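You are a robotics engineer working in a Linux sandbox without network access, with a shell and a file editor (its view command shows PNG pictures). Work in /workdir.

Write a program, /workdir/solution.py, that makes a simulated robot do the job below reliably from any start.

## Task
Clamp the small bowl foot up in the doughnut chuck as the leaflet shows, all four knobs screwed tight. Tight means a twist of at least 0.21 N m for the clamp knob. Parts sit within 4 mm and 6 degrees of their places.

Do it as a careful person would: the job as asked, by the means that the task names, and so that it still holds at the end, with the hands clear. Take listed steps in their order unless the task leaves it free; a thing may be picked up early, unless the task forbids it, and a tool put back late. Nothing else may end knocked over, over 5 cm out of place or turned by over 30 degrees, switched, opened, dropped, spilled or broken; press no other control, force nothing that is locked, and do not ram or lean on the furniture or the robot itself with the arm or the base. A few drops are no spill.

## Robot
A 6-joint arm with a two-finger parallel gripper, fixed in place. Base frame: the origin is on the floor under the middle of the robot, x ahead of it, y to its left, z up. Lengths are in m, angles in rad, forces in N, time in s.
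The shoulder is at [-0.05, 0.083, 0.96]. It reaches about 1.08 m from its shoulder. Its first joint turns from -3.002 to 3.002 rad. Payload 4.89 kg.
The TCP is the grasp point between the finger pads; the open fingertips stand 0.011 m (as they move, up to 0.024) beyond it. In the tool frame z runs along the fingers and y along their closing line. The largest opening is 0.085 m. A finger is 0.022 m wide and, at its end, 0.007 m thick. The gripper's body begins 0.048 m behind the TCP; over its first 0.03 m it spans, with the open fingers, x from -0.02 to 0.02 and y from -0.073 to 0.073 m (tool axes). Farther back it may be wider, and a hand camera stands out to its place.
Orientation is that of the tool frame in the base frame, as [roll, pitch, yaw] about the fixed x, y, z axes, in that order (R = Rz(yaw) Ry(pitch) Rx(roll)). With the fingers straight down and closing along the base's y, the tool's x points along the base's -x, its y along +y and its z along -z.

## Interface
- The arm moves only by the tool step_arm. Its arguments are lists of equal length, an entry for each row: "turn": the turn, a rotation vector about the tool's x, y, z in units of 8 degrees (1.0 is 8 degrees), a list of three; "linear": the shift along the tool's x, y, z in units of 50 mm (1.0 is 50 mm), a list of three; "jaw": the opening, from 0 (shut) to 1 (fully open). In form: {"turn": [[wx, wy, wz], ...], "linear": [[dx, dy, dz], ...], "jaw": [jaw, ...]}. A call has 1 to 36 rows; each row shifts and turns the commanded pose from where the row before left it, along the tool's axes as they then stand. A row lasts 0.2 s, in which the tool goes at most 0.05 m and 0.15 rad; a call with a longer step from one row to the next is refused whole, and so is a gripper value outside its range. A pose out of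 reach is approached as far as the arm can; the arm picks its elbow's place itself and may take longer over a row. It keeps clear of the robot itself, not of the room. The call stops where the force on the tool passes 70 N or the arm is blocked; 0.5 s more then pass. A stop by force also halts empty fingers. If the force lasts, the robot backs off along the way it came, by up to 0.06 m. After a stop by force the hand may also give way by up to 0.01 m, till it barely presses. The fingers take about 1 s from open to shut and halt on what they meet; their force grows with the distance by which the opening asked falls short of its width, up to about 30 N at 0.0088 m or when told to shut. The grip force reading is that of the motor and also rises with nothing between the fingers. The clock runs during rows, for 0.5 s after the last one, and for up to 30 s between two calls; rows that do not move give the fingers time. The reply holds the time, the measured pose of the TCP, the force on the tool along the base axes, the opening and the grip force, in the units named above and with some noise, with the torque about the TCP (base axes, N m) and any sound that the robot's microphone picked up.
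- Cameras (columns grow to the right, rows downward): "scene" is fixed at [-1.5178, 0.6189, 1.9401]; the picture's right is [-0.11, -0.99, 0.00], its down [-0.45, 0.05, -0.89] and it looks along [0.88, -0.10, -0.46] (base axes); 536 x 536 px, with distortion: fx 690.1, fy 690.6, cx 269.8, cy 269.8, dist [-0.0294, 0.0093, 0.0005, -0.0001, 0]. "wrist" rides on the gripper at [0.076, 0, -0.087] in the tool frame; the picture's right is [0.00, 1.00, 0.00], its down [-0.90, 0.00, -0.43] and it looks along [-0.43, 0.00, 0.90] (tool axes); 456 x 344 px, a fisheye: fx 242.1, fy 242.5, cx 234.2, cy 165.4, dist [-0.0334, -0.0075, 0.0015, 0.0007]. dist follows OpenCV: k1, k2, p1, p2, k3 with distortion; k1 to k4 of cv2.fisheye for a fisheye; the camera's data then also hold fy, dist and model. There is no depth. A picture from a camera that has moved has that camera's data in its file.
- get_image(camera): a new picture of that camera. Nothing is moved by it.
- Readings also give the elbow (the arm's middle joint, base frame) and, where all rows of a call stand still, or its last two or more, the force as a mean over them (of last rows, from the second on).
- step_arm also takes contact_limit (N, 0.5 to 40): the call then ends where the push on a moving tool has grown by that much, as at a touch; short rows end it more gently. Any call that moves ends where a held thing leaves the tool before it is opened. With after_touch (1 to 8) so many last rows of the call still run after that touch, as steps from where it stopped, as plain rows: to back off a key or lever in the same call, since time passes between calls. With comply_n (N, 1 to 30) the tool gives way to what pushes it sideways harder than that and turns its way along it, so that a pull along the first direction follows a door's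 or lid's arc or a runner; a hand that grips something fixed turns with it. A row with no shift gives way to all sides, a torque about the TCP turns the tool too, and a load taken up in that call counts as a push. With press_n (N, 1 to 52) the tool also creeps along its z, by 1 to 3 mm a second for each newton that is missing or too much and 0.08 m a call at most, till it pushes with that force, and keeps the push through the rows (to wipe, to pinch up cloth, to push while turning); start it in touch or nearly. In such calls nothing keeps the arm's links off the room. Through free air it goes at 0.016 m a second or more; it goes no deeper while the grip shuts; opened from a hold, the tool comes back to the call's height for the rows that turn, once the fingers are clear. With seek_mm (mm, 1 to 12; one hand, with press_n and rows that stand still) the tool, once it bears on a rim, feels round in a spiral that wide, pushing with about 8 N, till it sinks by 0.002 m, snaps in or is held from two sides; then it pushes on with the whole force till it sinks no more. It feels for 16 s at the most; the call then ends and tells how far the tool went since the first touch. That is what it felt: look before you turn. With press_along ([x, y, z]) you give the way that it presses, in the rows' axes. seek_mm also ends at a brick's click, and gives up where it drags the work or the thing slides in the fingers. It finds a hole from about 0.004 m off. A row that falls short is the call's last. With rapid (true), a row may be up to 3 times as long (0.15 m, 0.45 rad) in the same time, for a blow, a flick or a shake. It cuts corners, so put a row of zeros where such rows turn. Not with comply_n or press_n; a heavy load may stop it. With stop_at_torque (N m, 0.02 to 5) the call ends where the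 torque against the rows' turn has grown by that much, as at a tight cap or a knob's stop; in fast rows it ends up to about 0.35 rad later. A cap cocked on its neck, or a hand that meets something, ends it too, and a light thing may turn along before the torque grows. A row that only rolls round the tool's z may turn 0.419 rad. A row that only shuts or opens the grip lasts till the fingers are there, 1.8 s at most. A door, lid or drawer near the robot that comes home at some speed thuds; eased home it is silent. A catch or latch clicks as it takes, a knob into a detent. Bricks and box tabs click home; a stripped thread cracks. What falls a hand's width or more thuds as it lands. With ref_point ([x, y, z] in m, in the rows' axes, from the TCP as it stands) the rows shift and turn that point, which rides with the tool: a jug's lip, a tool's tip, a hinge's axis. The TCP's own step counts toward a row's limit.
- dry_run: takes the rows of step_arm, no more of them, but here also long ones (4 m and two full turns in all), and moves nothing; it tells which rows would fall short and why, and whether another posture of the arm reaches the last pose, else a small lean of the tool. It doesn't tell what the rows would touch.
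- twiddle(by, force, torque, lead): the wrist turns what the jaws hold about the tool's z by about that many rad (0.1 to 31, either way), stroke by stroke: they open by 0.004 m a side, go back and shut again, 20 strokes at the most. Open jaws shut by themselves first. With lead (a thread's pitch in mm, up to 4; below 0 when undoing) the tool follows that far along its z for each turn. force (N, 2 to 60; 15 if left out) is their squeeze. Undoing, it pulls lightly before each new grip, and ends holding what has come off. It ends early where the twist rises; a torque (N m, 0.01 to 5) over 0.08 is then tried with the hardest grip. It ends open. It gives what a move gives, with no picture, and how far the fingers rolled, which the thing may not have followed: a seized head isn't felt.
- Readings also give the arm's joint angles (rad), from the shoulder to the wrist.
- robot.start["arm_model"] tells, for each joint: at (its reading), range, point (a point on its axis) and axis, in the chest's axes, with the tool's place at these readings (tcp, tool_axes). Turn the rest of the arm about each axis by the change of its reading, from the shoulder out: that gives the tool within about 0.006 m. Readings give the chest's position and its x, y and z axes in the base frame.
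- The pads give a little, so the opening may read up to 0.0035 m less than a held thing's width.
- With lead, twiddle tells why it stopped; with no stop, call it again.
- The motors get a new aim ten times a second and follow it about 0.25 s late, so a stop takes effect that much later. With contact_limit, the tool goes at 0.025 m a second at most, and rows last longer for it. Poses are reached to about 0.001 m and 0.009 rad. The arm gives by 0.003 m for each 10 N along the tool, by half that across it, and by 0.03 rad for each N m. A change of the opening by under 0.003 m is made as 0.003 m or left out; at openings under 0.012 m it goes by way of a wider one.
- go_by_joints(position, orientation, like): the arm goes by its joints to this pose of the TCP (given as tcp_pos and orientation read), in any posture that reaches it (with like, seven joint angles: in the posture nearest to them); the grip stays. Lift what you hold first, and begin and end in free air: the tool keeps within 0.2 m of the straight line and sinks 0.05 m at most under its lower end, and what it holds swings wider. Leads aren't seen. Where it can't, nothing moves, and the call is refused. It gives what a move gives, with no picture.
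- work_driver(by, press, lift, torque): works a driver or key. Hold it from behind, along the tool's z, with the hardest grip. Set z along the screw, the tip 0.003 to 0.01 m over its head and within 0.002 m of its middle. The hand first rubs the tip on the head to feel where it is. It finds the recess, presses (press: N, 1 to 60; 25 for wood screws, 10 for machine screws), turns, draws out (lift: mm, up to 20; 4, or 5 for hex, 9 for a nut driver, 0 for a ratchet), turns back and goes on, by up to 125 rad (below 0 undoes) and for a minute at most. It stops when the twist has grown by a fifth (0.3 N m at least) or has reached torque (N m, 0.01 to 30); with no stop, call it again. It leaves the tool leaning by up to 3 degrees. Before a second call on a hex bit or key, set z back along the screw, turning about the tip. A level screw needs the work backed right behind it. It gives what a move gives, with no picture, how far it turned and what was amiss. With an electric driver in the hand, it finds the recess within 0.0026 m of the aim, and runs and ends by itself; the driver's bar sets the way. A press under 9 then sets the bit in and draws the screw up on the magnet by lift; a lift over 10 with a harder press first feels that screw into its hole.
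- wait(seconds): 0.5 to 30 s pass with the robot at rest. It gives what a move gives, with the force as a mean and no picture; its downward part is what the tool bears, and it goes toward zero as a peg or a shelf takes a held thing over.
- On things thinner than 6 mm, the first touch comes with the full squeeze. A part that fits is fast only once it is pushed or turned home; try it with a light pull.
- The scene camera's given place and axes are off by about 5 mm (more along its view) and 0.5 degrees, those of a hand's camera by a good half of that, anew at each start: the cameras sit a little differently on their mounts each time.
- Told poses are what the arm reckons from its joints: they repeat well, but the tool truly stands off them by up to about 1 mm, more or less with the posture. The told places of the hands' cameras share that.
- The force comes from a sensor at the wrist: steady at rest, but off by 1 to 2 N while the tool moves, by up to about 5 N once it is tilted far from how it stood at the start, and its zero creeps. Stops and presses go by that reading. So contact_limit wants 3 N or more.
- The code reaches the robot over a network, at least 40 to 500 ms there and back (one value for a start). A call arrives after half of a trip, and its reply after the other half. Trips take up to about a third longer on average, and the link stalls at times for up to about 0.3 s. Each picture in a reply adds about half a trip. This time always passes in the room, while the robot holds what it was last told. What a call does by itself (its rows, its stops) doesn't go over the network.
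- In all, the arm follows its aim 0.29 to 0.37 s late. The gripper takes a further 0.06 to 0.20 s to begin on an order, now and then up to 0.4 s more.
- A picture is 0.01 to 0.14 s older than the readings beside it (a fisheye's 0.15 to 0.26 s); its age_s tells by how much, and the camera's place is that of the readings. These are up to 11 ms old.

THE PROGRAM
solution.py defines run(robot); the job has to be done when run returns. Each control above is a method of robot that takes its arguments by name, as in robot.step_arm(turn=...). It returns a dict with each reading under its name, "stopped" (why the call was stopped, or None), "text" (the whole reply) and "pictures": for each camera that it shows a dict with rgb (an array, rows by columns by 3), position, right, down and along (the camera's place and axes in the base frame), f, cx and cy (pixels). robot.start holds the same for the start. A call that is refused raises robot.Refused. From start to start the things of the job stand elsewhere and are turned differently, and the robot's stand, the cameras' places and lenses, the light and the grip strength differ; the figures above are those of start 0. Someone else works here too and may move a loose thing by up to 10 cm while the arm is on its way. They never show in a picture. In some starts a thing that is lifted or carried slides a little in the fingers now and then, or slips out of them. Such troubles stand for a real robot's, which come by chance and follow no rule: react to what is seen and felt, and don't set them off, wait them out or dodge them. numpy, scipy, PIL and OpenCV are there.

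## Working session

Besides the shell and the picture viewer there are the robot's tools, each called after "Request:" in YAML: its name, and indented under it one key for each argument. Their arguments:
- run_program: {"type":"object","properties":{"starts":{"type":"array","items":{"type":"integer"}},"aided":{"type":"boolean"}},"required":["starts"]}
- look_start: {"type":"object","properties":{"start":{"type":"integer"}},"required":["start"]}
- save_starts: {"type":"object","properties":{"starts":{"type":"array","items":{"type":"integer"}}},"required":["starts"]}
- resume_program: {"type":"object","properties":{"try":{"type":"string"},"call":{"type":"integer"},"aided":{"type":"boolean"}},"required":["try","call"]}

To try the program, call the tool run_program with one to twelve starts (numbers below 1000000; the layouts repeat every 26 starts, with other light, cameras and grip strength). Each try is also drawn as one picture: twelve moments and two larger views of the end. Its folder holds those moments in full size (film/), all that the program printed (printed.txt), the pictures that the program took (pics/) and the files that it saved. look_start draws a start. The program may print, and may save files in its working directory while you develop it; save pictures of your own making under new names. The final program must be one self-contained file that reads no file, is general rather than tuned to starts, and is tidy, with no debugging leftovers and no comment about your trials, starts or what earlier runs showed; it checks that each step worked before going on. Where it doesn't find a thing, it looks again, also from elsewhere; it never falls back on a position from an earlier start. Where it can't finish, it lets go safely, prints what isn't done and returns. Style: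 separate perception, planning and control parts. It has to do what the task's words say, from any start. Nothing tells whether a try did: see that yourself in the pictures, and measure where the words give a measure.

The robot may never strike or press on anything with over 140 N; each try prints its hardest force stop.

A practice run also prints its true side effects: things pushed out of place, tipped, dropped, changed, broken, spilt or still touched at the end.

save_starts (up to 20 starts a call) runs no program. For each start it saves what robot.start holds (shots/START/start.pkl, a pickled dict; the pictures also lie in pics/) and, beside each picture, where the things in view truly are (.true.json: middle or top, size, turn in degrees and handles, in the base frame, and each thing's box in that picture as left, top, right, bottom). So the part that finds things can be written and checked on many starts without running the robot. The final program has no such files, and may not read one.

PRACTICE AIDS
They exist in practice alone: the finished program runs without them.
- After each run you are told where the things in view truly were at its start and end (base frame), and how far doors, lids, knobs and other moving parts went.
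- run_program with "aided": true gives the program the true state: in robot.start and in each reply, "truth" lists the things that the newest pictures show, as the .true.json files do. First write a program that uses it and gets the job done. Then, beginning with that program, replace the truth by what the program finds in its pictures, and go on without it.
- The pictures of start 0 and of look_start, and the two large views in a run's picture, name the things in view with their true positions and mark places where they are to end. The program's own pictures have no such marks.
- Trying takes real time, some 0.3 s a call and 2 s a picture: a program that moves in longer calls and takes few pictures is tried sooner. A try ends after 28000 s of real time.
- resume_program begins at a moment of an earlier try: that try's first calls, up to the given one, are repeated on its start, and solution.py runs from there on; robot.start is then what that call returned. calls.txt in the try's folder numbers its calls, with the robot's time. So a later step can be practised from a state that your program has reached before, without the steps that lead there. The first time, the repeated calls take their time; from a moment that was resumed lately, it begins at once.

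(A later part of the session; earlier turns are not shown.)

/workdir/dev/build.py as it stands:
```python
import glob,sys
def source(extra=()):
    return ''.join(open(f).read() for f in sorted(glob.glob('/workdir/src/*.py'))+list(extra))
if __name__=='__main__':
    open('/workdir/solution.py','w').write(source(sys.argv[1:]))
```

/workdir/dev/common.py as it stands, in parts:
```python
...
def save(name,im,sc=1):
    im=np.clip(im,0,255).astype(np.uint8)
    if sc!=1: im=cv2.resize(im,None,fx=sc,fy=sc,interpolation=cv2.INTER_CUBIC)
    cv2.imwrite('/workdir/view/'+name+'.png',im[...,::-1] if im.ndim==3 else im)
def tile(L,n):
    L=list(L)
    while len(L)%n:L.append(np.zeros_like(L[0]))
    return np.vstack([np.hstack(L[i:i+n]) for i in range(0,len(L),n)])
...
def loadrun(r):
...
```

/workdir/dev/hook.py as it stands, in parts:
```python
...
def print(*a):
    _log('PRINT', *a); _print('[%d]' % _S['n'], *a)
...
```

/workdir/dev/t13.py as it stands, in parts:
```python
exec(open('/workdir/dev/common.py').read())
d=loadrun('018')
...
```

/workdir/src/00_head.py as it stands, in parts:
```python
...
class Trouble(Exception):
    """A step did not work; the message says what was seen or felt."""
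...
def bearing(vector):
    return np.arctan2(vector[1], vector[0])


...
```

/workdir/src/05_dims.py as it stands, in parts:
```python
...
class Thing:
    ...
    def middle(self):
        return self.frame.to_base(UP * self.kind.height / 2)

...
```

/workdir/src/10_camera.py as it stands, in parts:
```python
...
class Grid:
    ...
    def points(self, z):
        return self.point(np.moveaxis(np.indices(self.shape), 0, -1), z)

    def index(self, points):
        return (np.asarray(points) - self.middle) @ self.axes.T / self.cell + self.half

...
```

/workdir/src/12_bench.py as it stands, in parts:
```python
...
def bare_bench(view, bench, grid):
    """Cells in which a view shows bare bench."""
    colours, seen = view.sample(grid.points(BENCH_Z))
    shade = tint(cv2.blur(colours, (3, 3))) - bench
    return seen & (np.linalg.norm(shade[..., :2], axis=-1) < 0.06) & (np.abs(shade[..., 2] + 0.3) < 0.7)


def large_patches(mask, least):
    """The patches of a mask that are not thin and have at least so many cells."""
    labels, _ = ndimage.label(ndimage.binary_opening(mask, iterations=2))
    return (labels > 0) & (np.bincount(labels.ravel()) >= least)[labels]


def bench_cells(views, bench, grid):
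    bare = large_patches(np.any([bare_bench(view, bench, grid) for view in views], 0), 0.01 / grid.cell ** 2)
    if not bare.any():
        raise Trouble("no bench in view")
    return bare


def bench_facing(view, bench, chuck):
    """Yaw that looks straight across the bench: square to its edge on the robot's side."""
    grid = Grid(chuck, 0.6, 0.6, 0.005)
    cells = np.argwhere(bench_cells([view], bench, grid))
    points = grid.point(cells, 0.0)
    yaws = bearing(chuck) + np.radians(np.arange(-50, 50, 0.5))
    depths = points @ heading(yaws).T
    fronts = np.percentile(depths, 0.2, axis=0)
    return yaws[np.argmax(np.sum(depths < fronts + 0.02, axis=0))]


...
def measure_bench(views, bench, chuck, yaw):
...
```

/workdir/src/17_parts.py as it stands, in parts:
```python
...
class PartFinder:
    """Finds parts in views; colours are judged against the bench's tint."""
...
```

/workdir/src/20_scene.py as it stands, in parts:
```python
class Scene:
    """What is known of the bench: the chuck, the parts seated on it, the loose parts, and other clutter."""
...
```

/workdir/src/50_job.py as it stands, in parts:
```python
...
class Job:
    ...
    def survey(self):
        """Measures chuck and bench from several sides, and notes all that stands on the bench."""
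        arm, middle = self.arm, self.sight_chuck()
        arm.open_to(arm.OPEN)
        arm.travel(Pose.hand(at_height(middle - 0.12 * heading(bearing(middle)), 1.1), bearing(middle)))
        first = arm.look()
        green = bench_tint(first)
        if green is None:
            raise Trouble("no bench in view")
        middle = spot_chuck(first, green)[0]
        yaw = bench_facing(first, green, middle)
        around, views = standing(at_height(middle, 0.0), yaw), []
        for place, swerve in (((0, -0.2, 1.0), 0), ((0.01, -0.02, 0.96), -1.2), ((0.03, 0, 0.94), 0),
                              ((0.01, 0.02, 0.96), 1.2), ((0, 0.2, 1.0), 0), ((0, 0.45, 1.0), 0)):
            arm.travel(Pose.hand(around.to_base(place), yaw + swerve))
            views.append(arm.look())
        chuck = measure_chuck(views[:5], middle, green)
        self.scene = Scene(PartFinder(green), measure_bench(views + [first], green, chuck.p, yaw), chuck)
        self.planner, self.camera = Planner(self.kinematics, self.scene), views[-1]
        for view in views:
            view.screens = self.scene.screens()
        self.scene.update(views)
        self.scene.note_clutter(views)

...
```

```bash
cd /workdir; export OMP_NUM_THREADS=1 OPENBLAS_NUM_THREADS=1; cat > dev/m3.py <<'EOF'
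exec(open('/workdir/dev/common.py').read())
d=loadrun(sys.argv[1]); n=int(sys.argv[2]); sc=float(sys.argv[3]); L=[]
for i,s in enumerate(d['shots']):
    if s['tag'] in sys.argv[4:] or str(i) in sys.argv[4:]:
        im=np.ascontiguousarray(cv2.imdecode(s['pic']['rgb'],1)[::-1,::-1]); im=cv2.resize(im,None,fx=sc,fy=sc,interpolation=cv2.INTER_CUBIC if sc>1 else cv2.INTER_AREA)
        cv2.putText(im,'%d %s'%(i,s['tag']),(5,15),0,.5,(0,255,255),1); L.append(im)
save('a',tile(L,n)); c=d['scene']; print(c['green'],c['bench'][2:],np.degrees(bearing(c['bench'][1][:,0])),c['chuck'][0],len(c['clutter']))
EOF
python3 dev/m3.py 022_start54 4 .7 survey;  python3 dev/m3.py 022_start52 4 .8 survey; python3 dev/m3.py 022_start53 4 .8 none 2>&1 | tail -1; grep -E "SURVEY" runs/022*/log.txt
```

```text
[-0.044  -0.1473  4.7796] (array([-0.45, -0.39]), array([0.27 , 0.985]), [(np.float64(-0.435), np.float64(-0.375), np.float64(-0.07499999999999998)), (np.float64(0.13500000000000004), np.float64(-0.2), np.float64(0.23000000000000007)), (np.float64(0.14999999999999983), np.float64(0.635), np.float64(0.9450000000000002))]) 45.4539089925476 [0.551 0.41  0.796] 0
[-0.0455 -0.1627  4.8373] (array([-0.45 , -0.395]), array([0.27  , 0.9858]), [(np.float64(-0.43000000000000005), np.float64(-0.37500000000000006), np.float64(-0.06999999999999999)), (np.float64(0.1449999999999999), np.float64(-0.17000000000000004), np.float64(0.27)), (np.float64(0.15000000000000016), np.float64(0.6450000000000001), np.float64(0.9500000000000002))]) 45.218904264029185 [0.6923 0.4131 0.796 ] 0
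ValueError: need at least one array to concatenate
runs/022_start52/log.txt: 14   26.8 SURVEY [0.6923 0.4131 0.796 ] [ 0.0013  0.0008  0.0019 -0.0053 -0.0014 -0.0006] missing ['centring block', 'bowl', 'stop sleeve']
runs/022_start53/log.txt: 14   30.5 SURVEY [0.6558 0.4482 0.796 ] [ 0.0014 -0.0011 -0.0009  0.0005 -0.0005 -0.0002] missing ['stop sleeve']
runs/022_start54/log.txt: 14   25.7 SURVEY [0.551 0.41  0.796] [ 0.0019  0.0013  0.0005 -0.0043 -0.0054 -0.0018] missing ['centring block', 'bowl', 'stop sleeve']
runs/022_start55/log.txt: 14   27.2 SURVEY [0.5517 0.4111 0.796 ] [ 0.0021  0.0007  0.0055 -0.0001 -0.005  -0.0002] missing ['stop sleeve']
```

View /workdir/view/a.png

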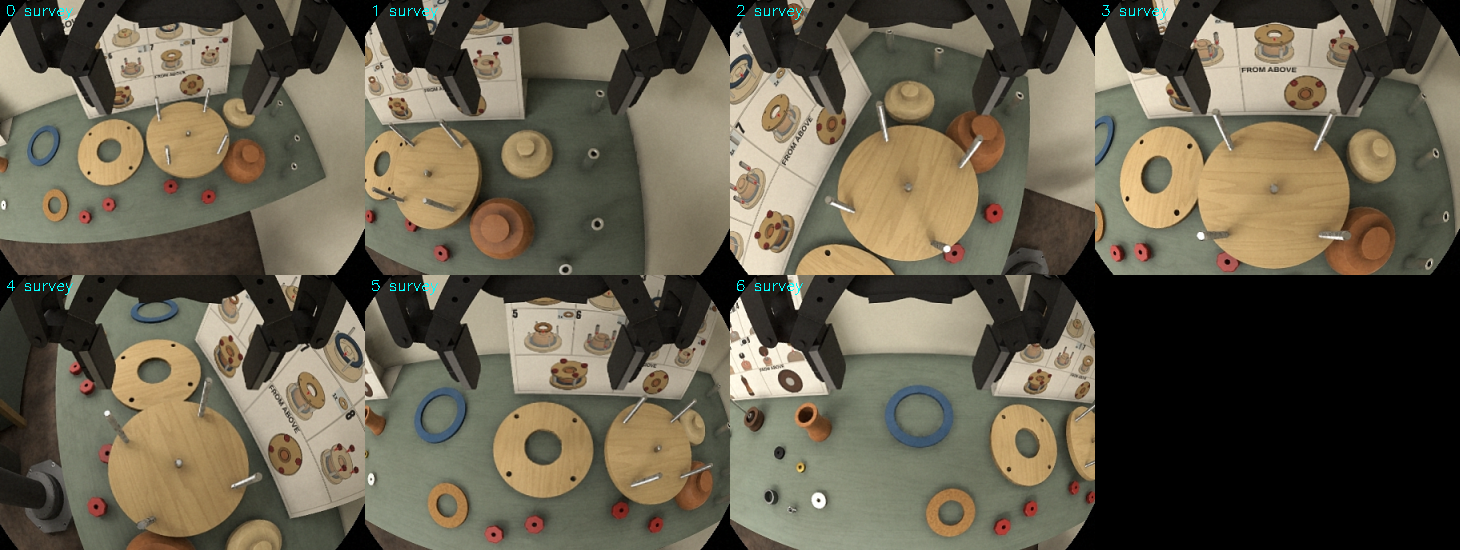

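```bash
cd /workdir; python3 - <<'EOF'
p='/workdir/src/12_bench.py'; s=open(p).read()
old=s[s.index("def bench_cells("):s.index("def bench_facing(")]
new='''def bench_cells(views, bench, grid):
    """Cells of bare bench, in patches that reach to near the grid's middle."""
    bare = large_patches(np.any([bare_bench(view, bench, grid) for view in views], 0), 0.01 / grid.cell ** 2)
    labels, _ = ndimage.label(bare)
    near = np.linalg.norm(grid.points(0.0) - grid.middle, axis=-1) < 0.25
    if not (bare & near).any():
        raise Trouble("no bench in view")
    return np.isin(labels, labels[bare & near])


'''
s=s.replace(old,new); open(p,'w').write(s)
p='/workdir/src/50_job.py'; s=open(p).read()
s=s.replace("        self.scene = Scene(PartFinder(green), measure_bench(views + [first], green, chuck.p, yaw), chuck)\n","        self.scene = Scene(PartFinder(green), measure_bench([first, *views[::2], views[-1]], green, chuck.p, yaw), chuck)\n")
open(p,'w').write(s)
EOF
grep -E "TAKE|HELD|SEATED|PRINT|LOWER|ADJ|seek|search" runs/022_start53/log.txt | cut -c1-170; grep -A28 "TAKE clamp knob" runs/022_start55/log.txt | tail -32 | cut -c1-330;  tail -22 runs/022_start55/log.txt | cut -c1-330
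```

```text
 16   40.8 LOOK 7 search
 16   40.8 TAKE clamp knob [-0.14  -0.02   0.009] tilt 0 lean 0 yaw -0 seats False cost -0.0100
 19   48.2 ADJ [0.6 0.6 0. ] fit-true [-0.4  2.   0. ] tilt 0 yaw -151.0
 25   60.5 HELD clamp knob moved [-0.   0.9 -0.3] hits 28 share 0.65 tilt 0.0 yaw 0.0 fit-true [0.  1.8 0.4] tilt 0 yaw -151.0
 27   67.4 LOWER True 2.2 mm
 29   71.5 TAKE centring block [ 0.042 -0.185  0.02 ] tilt 0 lean 0 yaw -0 seats True cost -0.0100
 31   75.0 ADJ [0.5 0.6 0. ] fit-true [-0.3  2.2  0. ] tilt 0 yaw -128.0
 37   87.2 HELD centring block moved [-0.   0.1  0.1] hits 31 share 0.86 tilt 0.0 yaw -0.0 fit-true [ 0.   2.3 -0.2] tilt 0 yaw -128.0
 39   91.8 HELD centring block moved [ 1.7  0.2 -0.4] hits 19 share 0.53 tilt 0.1 yaw 0.0 fit-true [-1.5  0.8  0.2] tilt 0 yaw -128.0
 42  101.2 LOWER True 0.1 mm
 44  108.9 TAKE rim pad [0.157 0.483 0.004] tilt 0 lean 12 yaw -0 seats False cost -0.0060
 47  116.4 ADJ [-0.7  0.2  0. ] fit-true [-1.2  1.   0. ] tilt 0 yaw -160.0
 52  129.6 PRINT Trying again: the fingers shut to 0 mm instead of 19 mm.
 55  137.2 LOOK 14 search
 55  137.2 TAKE rim pad [0.156 0.485 0.004] tilt 0 lean 12 yaw -30 seats False cost -0.0049
 58  145.3 ADJ [-0.3  0.2  0. ] fit-true [-1.1  0.4  0. ] tilt 0 yaw -158.0
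 63  158.3 PRINT Trying again: the fingers shut to 0 mm instead of 19 mm.
 66  164.8 LOOK 16 search
 66  164.8 TAKE rim pad [0.163 0.547 0.004] tilt 0 lean 24 yaw -0 seats False cost -0.0002
 69  173.9 ADJ [-0.  -0.3  0. ] fit-true [-1.1  0.3  0. ] tilt 0 yaw -161.0
 75  186.2 HELD rim pad moved [-0.5  1.9  0.6] hits 79 share 0.55 tilt 0.1 yaw -0.0 fit-true [-0.9  1.  -0.2] tilt 0 yaw -161.0
 77  192.7 LOWER True -0.0 mm
 79  196.8 TAKE rim pad [0.09  0.405 0.004] tilt 0 lean 0 yaw -0 seats True cost -0.0100
 82  202.2 ADJ [0.7 0.1 0. ] fit-true [-0.2  1.4  0. ] tilt 0 yaw -145.0
 88  214.6 HELD rim pad moved [-1.3 -0.4  0.1] hits 70 share 0.74 tilt 0.0 yaw 0.1 fit-true [-0.   1.5 -0.1] tilt 0 yaw -144.0
 90  220.8 HELD rim pad moved [-0.  -0.1  0.1] hits 72 share 0.76 tilt 0.0 yaw 0.1 fit-true [-0.3  1.5 -0.2] tilt 0 yaw -145.0
 92  228.3 LOWER True 13.3 mm
 96  236.4 SEATED rim pad off [ 0.2  0.4 -0.8] hits 71 share 0.97 tilt 0.4 yaw 0.0 fit-true [ 0.1  0.6 -0.8] tilt 0 yaw -145.0
 96  236.4 TAKE bowl [-0.084 -0.145  0.03 ] tilt 0 lean 0 yaw -0 seats True cost -0.0100
 99  242.1 ADJ [-0.7 -0.7  0. ] fit-true [-0.8  1.1  0. ] tilt 0 yaw -45.0
105  254.3 HELD bowl moved [-0.   0.5 -1. ] hits 57 share 0.95 tilt 0.0 yaw -0.0 fit-true [-0.8  1.3  1.3] tilt 0 yaw -45.0
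107  258.8 HELD bowl moved [-0.   0.2  0.8] hits 45 share 0.75 tilt 0.0 yaw -0.0 fit-true [-0.4  0.8  0.1] tilt 0 yaw -45.0
110  267.9 LOWER True -0.2 mm
113  274.9 SEATED bowl off [ 0.3 -0.5  0.6] hits 84 share 0.93 tilt 0.0 yaw 0.0 fit-true [-0.9  0.7  0.6] tilt 0 yaw -45.0
113  274.9 TAKE cork collar [-0.039  0.442  0.004] tilt 0 lean 0 yaw -0 seats True cost -0.0100
116  283.3 ADJ [-0.  -0.7  0. ] fit-true [-0.8  0.7  0. ] tilt 0 yaw -176.0
122  295.8 HELD cork collar moved [-0.8  1.  -0.4] hits 55 share 0.83 tilt 0.0 yaw -0.0 fit-true [-0.8  1.1  0.9] tilt 0 yaw -175.0
124  302.9 HELD cork collar moved [-0.   0.1  0. ] hits 51 share 0.77 tilt 0.1 yaw 0.0 fit-true [-0.6  1.3  0.3] tilt 0 yaw -175.0
126  307.9 LOWER True 10.1 mm
130  313.2 SEATED cork collar off [-4.2 -3.2  2.4] hits 24 share 0.23 tilt 10.4 yaw -0.5 fit-true [-5.4 -2.   2.4] tilt 0 yaw -175.0
130  313.2 TAKE stop sleeve [-0.17  -0.241  0.031] tilt 0 lean 0 yaw -0 seats True cost -0.0100
133  320.8 ADJ [-0.1  0.1  0. ] fit-true [-0.6  1.5  0. ] tilt 0 yaw 24.0
139  333.0 HELD stop sleeve moved [-0.   0.7 -0.6] hits 22 share 0.61 tilt 0.0 yaw 0.0 fit-true [-0.9  2.2 -0.1] tilt 1 yaw 24.0
141  337.2 HELD stop sleeve moved [-0.   0.  -0.3] hits 22 share 0.61 tilt 0.1 yaw 14.9 fit-true [-0.7  1.2  0.4] tilt 1 yaw 39.0
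143  345.3 LOWER True 0.6 mm
145  353.0 TAKE stop sleeve [ 0.061 -0.267  0.031] tilt 0 lean 0 yaw -45 seats True cost -0.0081
147  360.2 ADJ [-0.3  0.2  0. ] fit-true [-0.1  1.4  0. ] tilt 0 yaw -138.0
153  372.5 HELD stop sleeve moved [-0.   0.7 -0.5] hits 27 share 0.82 tilt 0.0 yaw 0.0 fit-true [-0.1  2.5 -0.2] tilt 1 yaw -138.0
155  377.4 HELD stop sleeve moved [-0.  -0.2 -0.2] hits 21 share 0.62 tilt 0.1 yaw 29.9 fit-true [-1.2  1.5  0.1] tilt 1 yaw -108.0
157  385.4 LOWER True 1.0 mm
159  393.0 TAKE stop sleeve [-0.015 -0.288  0.031] tilt 0 lean 12 yaw -15 seats True cost -0.0054
161  398.1 ADJ [-0.4 -0.   0. ] fit-true [-0.2  1.7  0. ] tilt 0 yaw -8.0
167  410.3 HELD stop sleeve moved [-0.2  0.5 -0.8] hits 21 share 0.62 tilt 0.0 yaw -0.0 fit-true [-0.3  2.   1. ] tilt 0 yaw -8.0
169  415.1 HELD stop sleeve moved [-0.  -0.7 -0.2] hits 13 share 0.34 tilt 0.1 yaw 45.0 fit-true [-1.1  1.   1.1] tilt 0 yaw 37.0
172  420.1 LOWER False 83.0 mm
173  428.8    step 2 {'press_n': 8, 'seek_mm': 4} [0.6534 0.5179 0.8619] gap 0.0188 F [-0.8 -0.9  0.4]  M [0.08, -0.13, -0.02] nts allow a turn about the tool's z of: [3.
174  430.1 LOWER True 0.9 mm
176  437.8 TAKE stop sleeve [-0.022 -0.344  0.031] tilt 0 lean 24 yaw -60 seats True cost 0.0019
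178  444.0 ADJ [0. 0. 0.] fit-true [-0.3  1.7  0. ] tilt 0 yaw -111.0
184  456.2 HELD stop sleeve moved [-0.1  3.2 -0.3] hits 19 share 0.53 tilt 0.1 yaw 0.0 fit-true [-0.7  1.8 -0.1] tilt 0 yaw -112.0
186  460.9 HELD stop sleeve moved [ 0.2 -0.3  0.4] hits 19 share 0.53 tilt 0.1 yaw 14.9 fit-true [-0.6  1.3 -0.1] tilt 0 yaw -97.0
190  471.8 LOWER True 0.1 mm
192  479.2 TAKE clamp ring [0.037 0.224 0.006] tilt 0 lean 0 yaw -1 seats True cost -0.0100
195  486.8 ADJ [-0.4 -0.   0. ] fit-true [-0.6  0.7  0. ] tilt 0 yaw -45.0
199  497.2 PRINT Trying again: the part left the fingers.
202  503.0 LOOK 44 search
202  503.0 TAKE clamp ring [0.039 0.226 0.006] tilt 0 lean 0 yaw 0 seats True cost -0.0100
205  508.4 ADJ [-0.4  0.2  0. ] fit-true [-0.6  1.4  0. ] tilt 0 yaw -44.0
211  520.7 HELD clamp ring moved [-0.9  0.8 -0.3] hits 90 share 0.65 tilt 0.1 yaw 1.4 fit-true [-0.9  1.   0.4] tilt 0 yaw -44.0
213  525.9 HELD clamp ring moved [ 0.1  0.1 -0.4] hits 100 share 0.72 tilt 0.2 yaw -0.0 fit-true [-0.6  1.8  0.7] tilt 0 yaw -45.0
215  531.0 LOWER True 1.0 mm
218  535.4 SEATED clamp ring off [-0.4  0.   0.2] hits 127 share 0.68 tilt 0.5 yaw 0.0 fit-true [-0.6  1.2  0.1] tilt 0 yaw -45.0
218  535.4 TAKE clamp knob [-0.156  0.292  0.009] tilt 0 lean 0 yaw -0 seats True cost -0.0100
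221  542.0 ADJ [-0.3  1.4  0. ] fit-true [0.1 1.  0. ] tilt 0 yaw 37.0
227  554.3 HELD clamp knob moved [ 0.   0.2 -0.5] hits 33 share 0.77 tilt 0.0 yaw -0.0 fit-true [-0.6  1.1  0.6] tilt 0 yaw 36.0
229  559.6 HELD clamp knob moved [-0.   0.  -0.5] hits 32 share 0.74 tilt 0.1 yaw 0.0 fit-true [0.2 2.  0.7] tilt 0 yaw 36.0
234  567.7 LOWER True 9.0 mm
243  744.3 SEATED clamp knob off [ 0.9  0.7 -0.1] hits 52 share 0.79 tilt 0.0 yaw 0.0 fit-true [ 0.8  1.9 -1.1] tilt 0 yaw -40.0
243  744.3 TAKE clamp knob [-0.143  0.116  0.009] tilt 0 lean 0 yaw -0 seats True cost -0.0100
246  750.1 ADJ [-0.9  0.9  0. ] fit-true [0.  1.8 0. ] tilt 0 yaw 152.0
252  762.1 HELD clamp knob moved [ 0.   0.7 -0.6] hits 28 share 0.65 tilt 0.0 yaw 0.0 fit-true [-0.6  1.8  0.1] tilt 0 yaw 152.0
254  765.6 HELD clamp knob moved [-0.  -0.2 -0.5] hits 28 share 0.67 tilt 0.0 yaw 0.0 fit-true [0.1 1.4 0.6] tilt 0 yaw 152.0
256  769.4 LOWER True 9.0 mm
264  949.6 SEATED clamp knob off [0.5 0.2 0.5] hits 59 share 0.89 tilt 0.0 yaw 0.0 fit-true [ 0.3  1.4 -0.5] tilt 0 yaw 76.0
264  949.6 TAKE clamp knob [-0.002  0.571  0.009] tilt 0 lean 0 yaw -0 seats True cost -0.0100
267  958.1 ADJ [ 0.8 -0.6  0. ] fit-true [0.5 0.6 0. ] tilt 0 yaw 13.0
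273  970.2 HELD clamp knob moved [ 0.   0.4 -0.1] hits 36 share 0.86 tilt 0.0 yaw 0.0 fit-true [-0.   1.   0.4] tilt 0 yaw 13.0
275  978.5 HELD clamp knob moved [-0.  -0.1  6.1] hits 29 share 0.64 tilt 0.0 yaw 0.0 fit-true [-0.4  1.4  0.6] tilt 0 yaw 13.0
278  983.7 LOWER True 9.1 mm
286 1157.8 SEATED clamp knob off [ 0.9  0.7 -0.4] hits 46 share 0.70 tilt 0.0 yaw 0.0 fit-true [ 0.7  1.9 -1.4] tilt 0 yaw -11.0
286 1157.8 TAKE clamp knob [-0.091 -0.27   0.009] tilt 0 lean 0 yaw -0 seats True cost -0.0100
289 1164.2 ADJ [0.3 0.5 0. ] fit-true [-0.6  2.2  0. ] tilt 0 yaw -149.0
295 1176.2 HELD clamp knob moved [ 0.   1.2 -0.4] hits 26 share 0.60 tilt 0.0 yaw 0.0 fit-true [-0.   2.2 -0.4] tilt 0 yaw -149.0
297 1180.6 HELD clamp knob moved [ 0.   0.1 -0. ] hits 26 share 0.60 tilt 0.0 yaw 0.0 fit-true [ 0.4  2.2 -0.3] tilt 0 yaw -149.0
299 1184.5 LOWER True 8.4 mm
307 1359.6 SEATED clamp knob off [0.5 0.1 1.3] hits 52 share 0.79 tilt 0.0 yaw 0.0 fit-true [0.3 1.3 0.2] tilt 0 yaw 162.0
324 1448.2 PRINT Done: the bowl is clamped and all four knobs are tight.
strokes: 6  
228  981.2    step 3  [0.5513 0.3321 0.8994] gap 0.0475 F [-0.1  0.5  1.2]    
--
231 1020.8 TAKE clamp knob [-0.137 -0.074  0.009] tilt 0 lean 0 yaw -15 seats True cost -0.0095
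232 1024.0    step 11  [0.5078 0.262  0.8376] gap 0.0475 F [0.4 0.7 1.2]    
233 1025.4    step 3  [0.5078 0.262  0.8376] gap 0.0435 F [0.1 0.7 1.2]    
234 1025.4 LOOK 52 take
234 1025.4 ADJ [ 1.1 -0.7  0. ] fit-true [2.2 0.2 0. ] tilt 0 yaw 65.0
235 1027.1    step 3  [0.5086 0.2618 0.8377] gap 0.0435 F [0.  0.5 0.9]    
236 1031.5    step 18 {'contact_limit': 6} [0.509  0.2613 0.7674] gap 0.0435 F [0.5 0.2 1.5]    
237 1033.3    step 3  [0.5091 0.2613 0.7675] gap 0.0313 F [0.3 0.4 1.7]    
238 1035.2    step 6 {'contact_limit': 15} [0.5089 0.2611 0.7873] gap 0.0313 F [0.2 0.3 0.6]    
239 1037.0    step 5  [0.5091 0.2612 0.8374] gap 0.0313 F [0.  0.6 0.9]    
240 1037.0 LOOK 53 check_load
240 1037.0 HELD clamp knob moved [ 0.  -0.4 -0.6] hits 25 share 0.58 tilt 0.1 yaw 0.0 fit-true [ 2.4 -0.2  0.5] tilt 0 yaw 65.0
241 1041.4    step 16  [0.6305 0.4112 0.9212] gap 0.0313 F [0.2 0.5 1.1]    
242 1041.4 LOOK 54 check_load
242 1041.4 HELD clamp knob moved [ 0.  -0.1 -0.7] hits 27 share 0.63 tilt 0.3 yaw 14.8 fit-true [1.9 0.8 0.1] tilt 0 yaw 77.0
243 1043.1    step 3  [0.6304 0.4111 0.9202] gap 0.0313 F [-0.1  0.7  1.3]    
244 1045.1    step 8 {'contact_limit': 4} [0.6305 0.4123 0.9048] gap 0.0313 F [0.9 4.1 2. ] in row 7: the force on the tool changed by as much as was asked; th   
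244 1045.1 LOWER True 8.6 mm
245 1046.3    step 2 {'contact_limit': 5} [0.6305 0.4119 0.9051] gap 0.0313 F [0.3 2.9 1.3] in row 2: the force on the tool changed by as much as was asked; th   
246 1114.8    twid 0 {'by': 20, 'force': 15, 'torque': 0.32, 'lead': 1.25} [0.6296 0.4112 0.9022] gap 0.0464 F [-0.1  0.7  0.7]  M [-0.09, -0.03, 0.01] est position: [-0.0, 0.0002, 0.96]
chest axes: [[1.0, 0.0, 0.0], [0.0, 1.0, 0.0], [0.0, 0.0, 1.0]]
fingers rolled: 18.675
strokes: 7  
247 1116.1    step 3  [0.6315 0.4108 0.9023] gap 0.0464 F [0.1 0.1 1. ]    
248 1117.5    step 3  [0.6304 0.411  0.9027] gap 0.0464 F [0.2 0.3 1.1]    
249 1183.4    twid 0 {'by': 20, 'force': 15, 'torque': 0.32, 'lead': 1.25} [0.6294 0.4109 0.8998] gap 0.0473 F [0.  0.6 0.8]  M [-0.09, -0.01, 0.01] st position: [-0.0, 0.0002, 0.96]
chest axes: [[1.0, 0.0, 0.0], [0.0, 1.0, 0.0], [0.0, 0.0, 1.0]]
fingers rolled: 15.708
strokes: 6  
fingers rolled: 0.0
strokes: 2
stopped: the twist at the wrist rose to the torque asked for  
261 1266.0    step 8 {'contact_limit': 10} [0.472  0.4119 0.9288] gap 0.0473 F [0.3 0.1 1.2]    
262 1268.0    step 6  [0.5512 0.4902 0.928 ] gap 0.0473 F [-0.2  0.   0.9]    
263 1270.4    step 8 {'contact_limit': 6} [0.5515 0.4901 0.8977] gap 0.0473 F [-0.1 -0.1  1.7]    
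264 1283.5    twid 0 {'by': 20, 'force': 15, 'torque': 0.32, 'lead': 1.25} [0.5509 0.4905 0.8965] gap 0.0473 F [0.  0.  1.5] t at the wrist rose to the torque asked for M [0.01, 0.0, 0.0] est position: [-0.0, 0.0002, 0.96]
chest axes: [[1.0, 0.0, 0.0], [0.0, 1.0, 0.0], [0.0, 0.0, 1.0]]
fingers rolled: 0.0
strokes: 2
stopped: the twist at the wrist rose to the torque asked for  
265 1285.9    step 8 {'contact_limit': 10} [0.5506 0.4902 0.9268] gap 0.0473 F [0.5 0.  0.8]    
266 1289.2    step 12  [0.5509 0.3321 0.9281] gap 0.0473 F [0.1 0.  1.3]    
267 1291.6    step 8 {'contact_limit': 6} [0.5511 0.3322 0.8978] gap 0.0473 F [0.  0.3 1.2]    
268 1305.0    twid 0 {'by': 20, 'force': 15, 'torque': 0.32, 'lead': 1.25} [0.5509 0.3326 0.898 ] gap 0.0473 F [0.  0.  0.8] t at the wrist rose to the torque asked for M [0.0, 0.0, -0.01] est position: [-0.0, 0.0002, 0.96]
chest axes: [[1.0, 0.0, 0.0], [0.0, 1.0, 0.0], [0.0, 0.0, 1.0]]
fingers rolled: 0.0
strokes: 2
stopped: the twist at the wrist rose to the torque asked for  
269 1307.3    step 8 {'contact_limit': 10} [0.5505 0.3323 0.9278] gap 0.0473 F [ 0.2 -0.4  0.4]    
270 1310.8    step 13  [0.3956 0.3953 1.0595] gap 0.0473 F [ 0.2 -0.1  1. ]    
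270 1310.8 PRINT Done: the bowl is clamped and all four knobs are tight.
```

```bash
cd /workdir && ls && wc -l src/*.py
```

```text
dev
pics
runs
shots
solution.py
src
start0
view
  111 src/00_head.py
   73 src/05_dims.py
  158 src/10_camera.py
  118 src/12_bench.py
   98 src/14_edges.py
   56 src/16_fit.py
  159 src/17_parts.py
   66 src/20_scene.py
   66 src/30_kin.py
  125 src/32_space.py
  273 src/34_plan.py
  101 src/40_arm.py
  300 src/50_job.py
 1704 total
```

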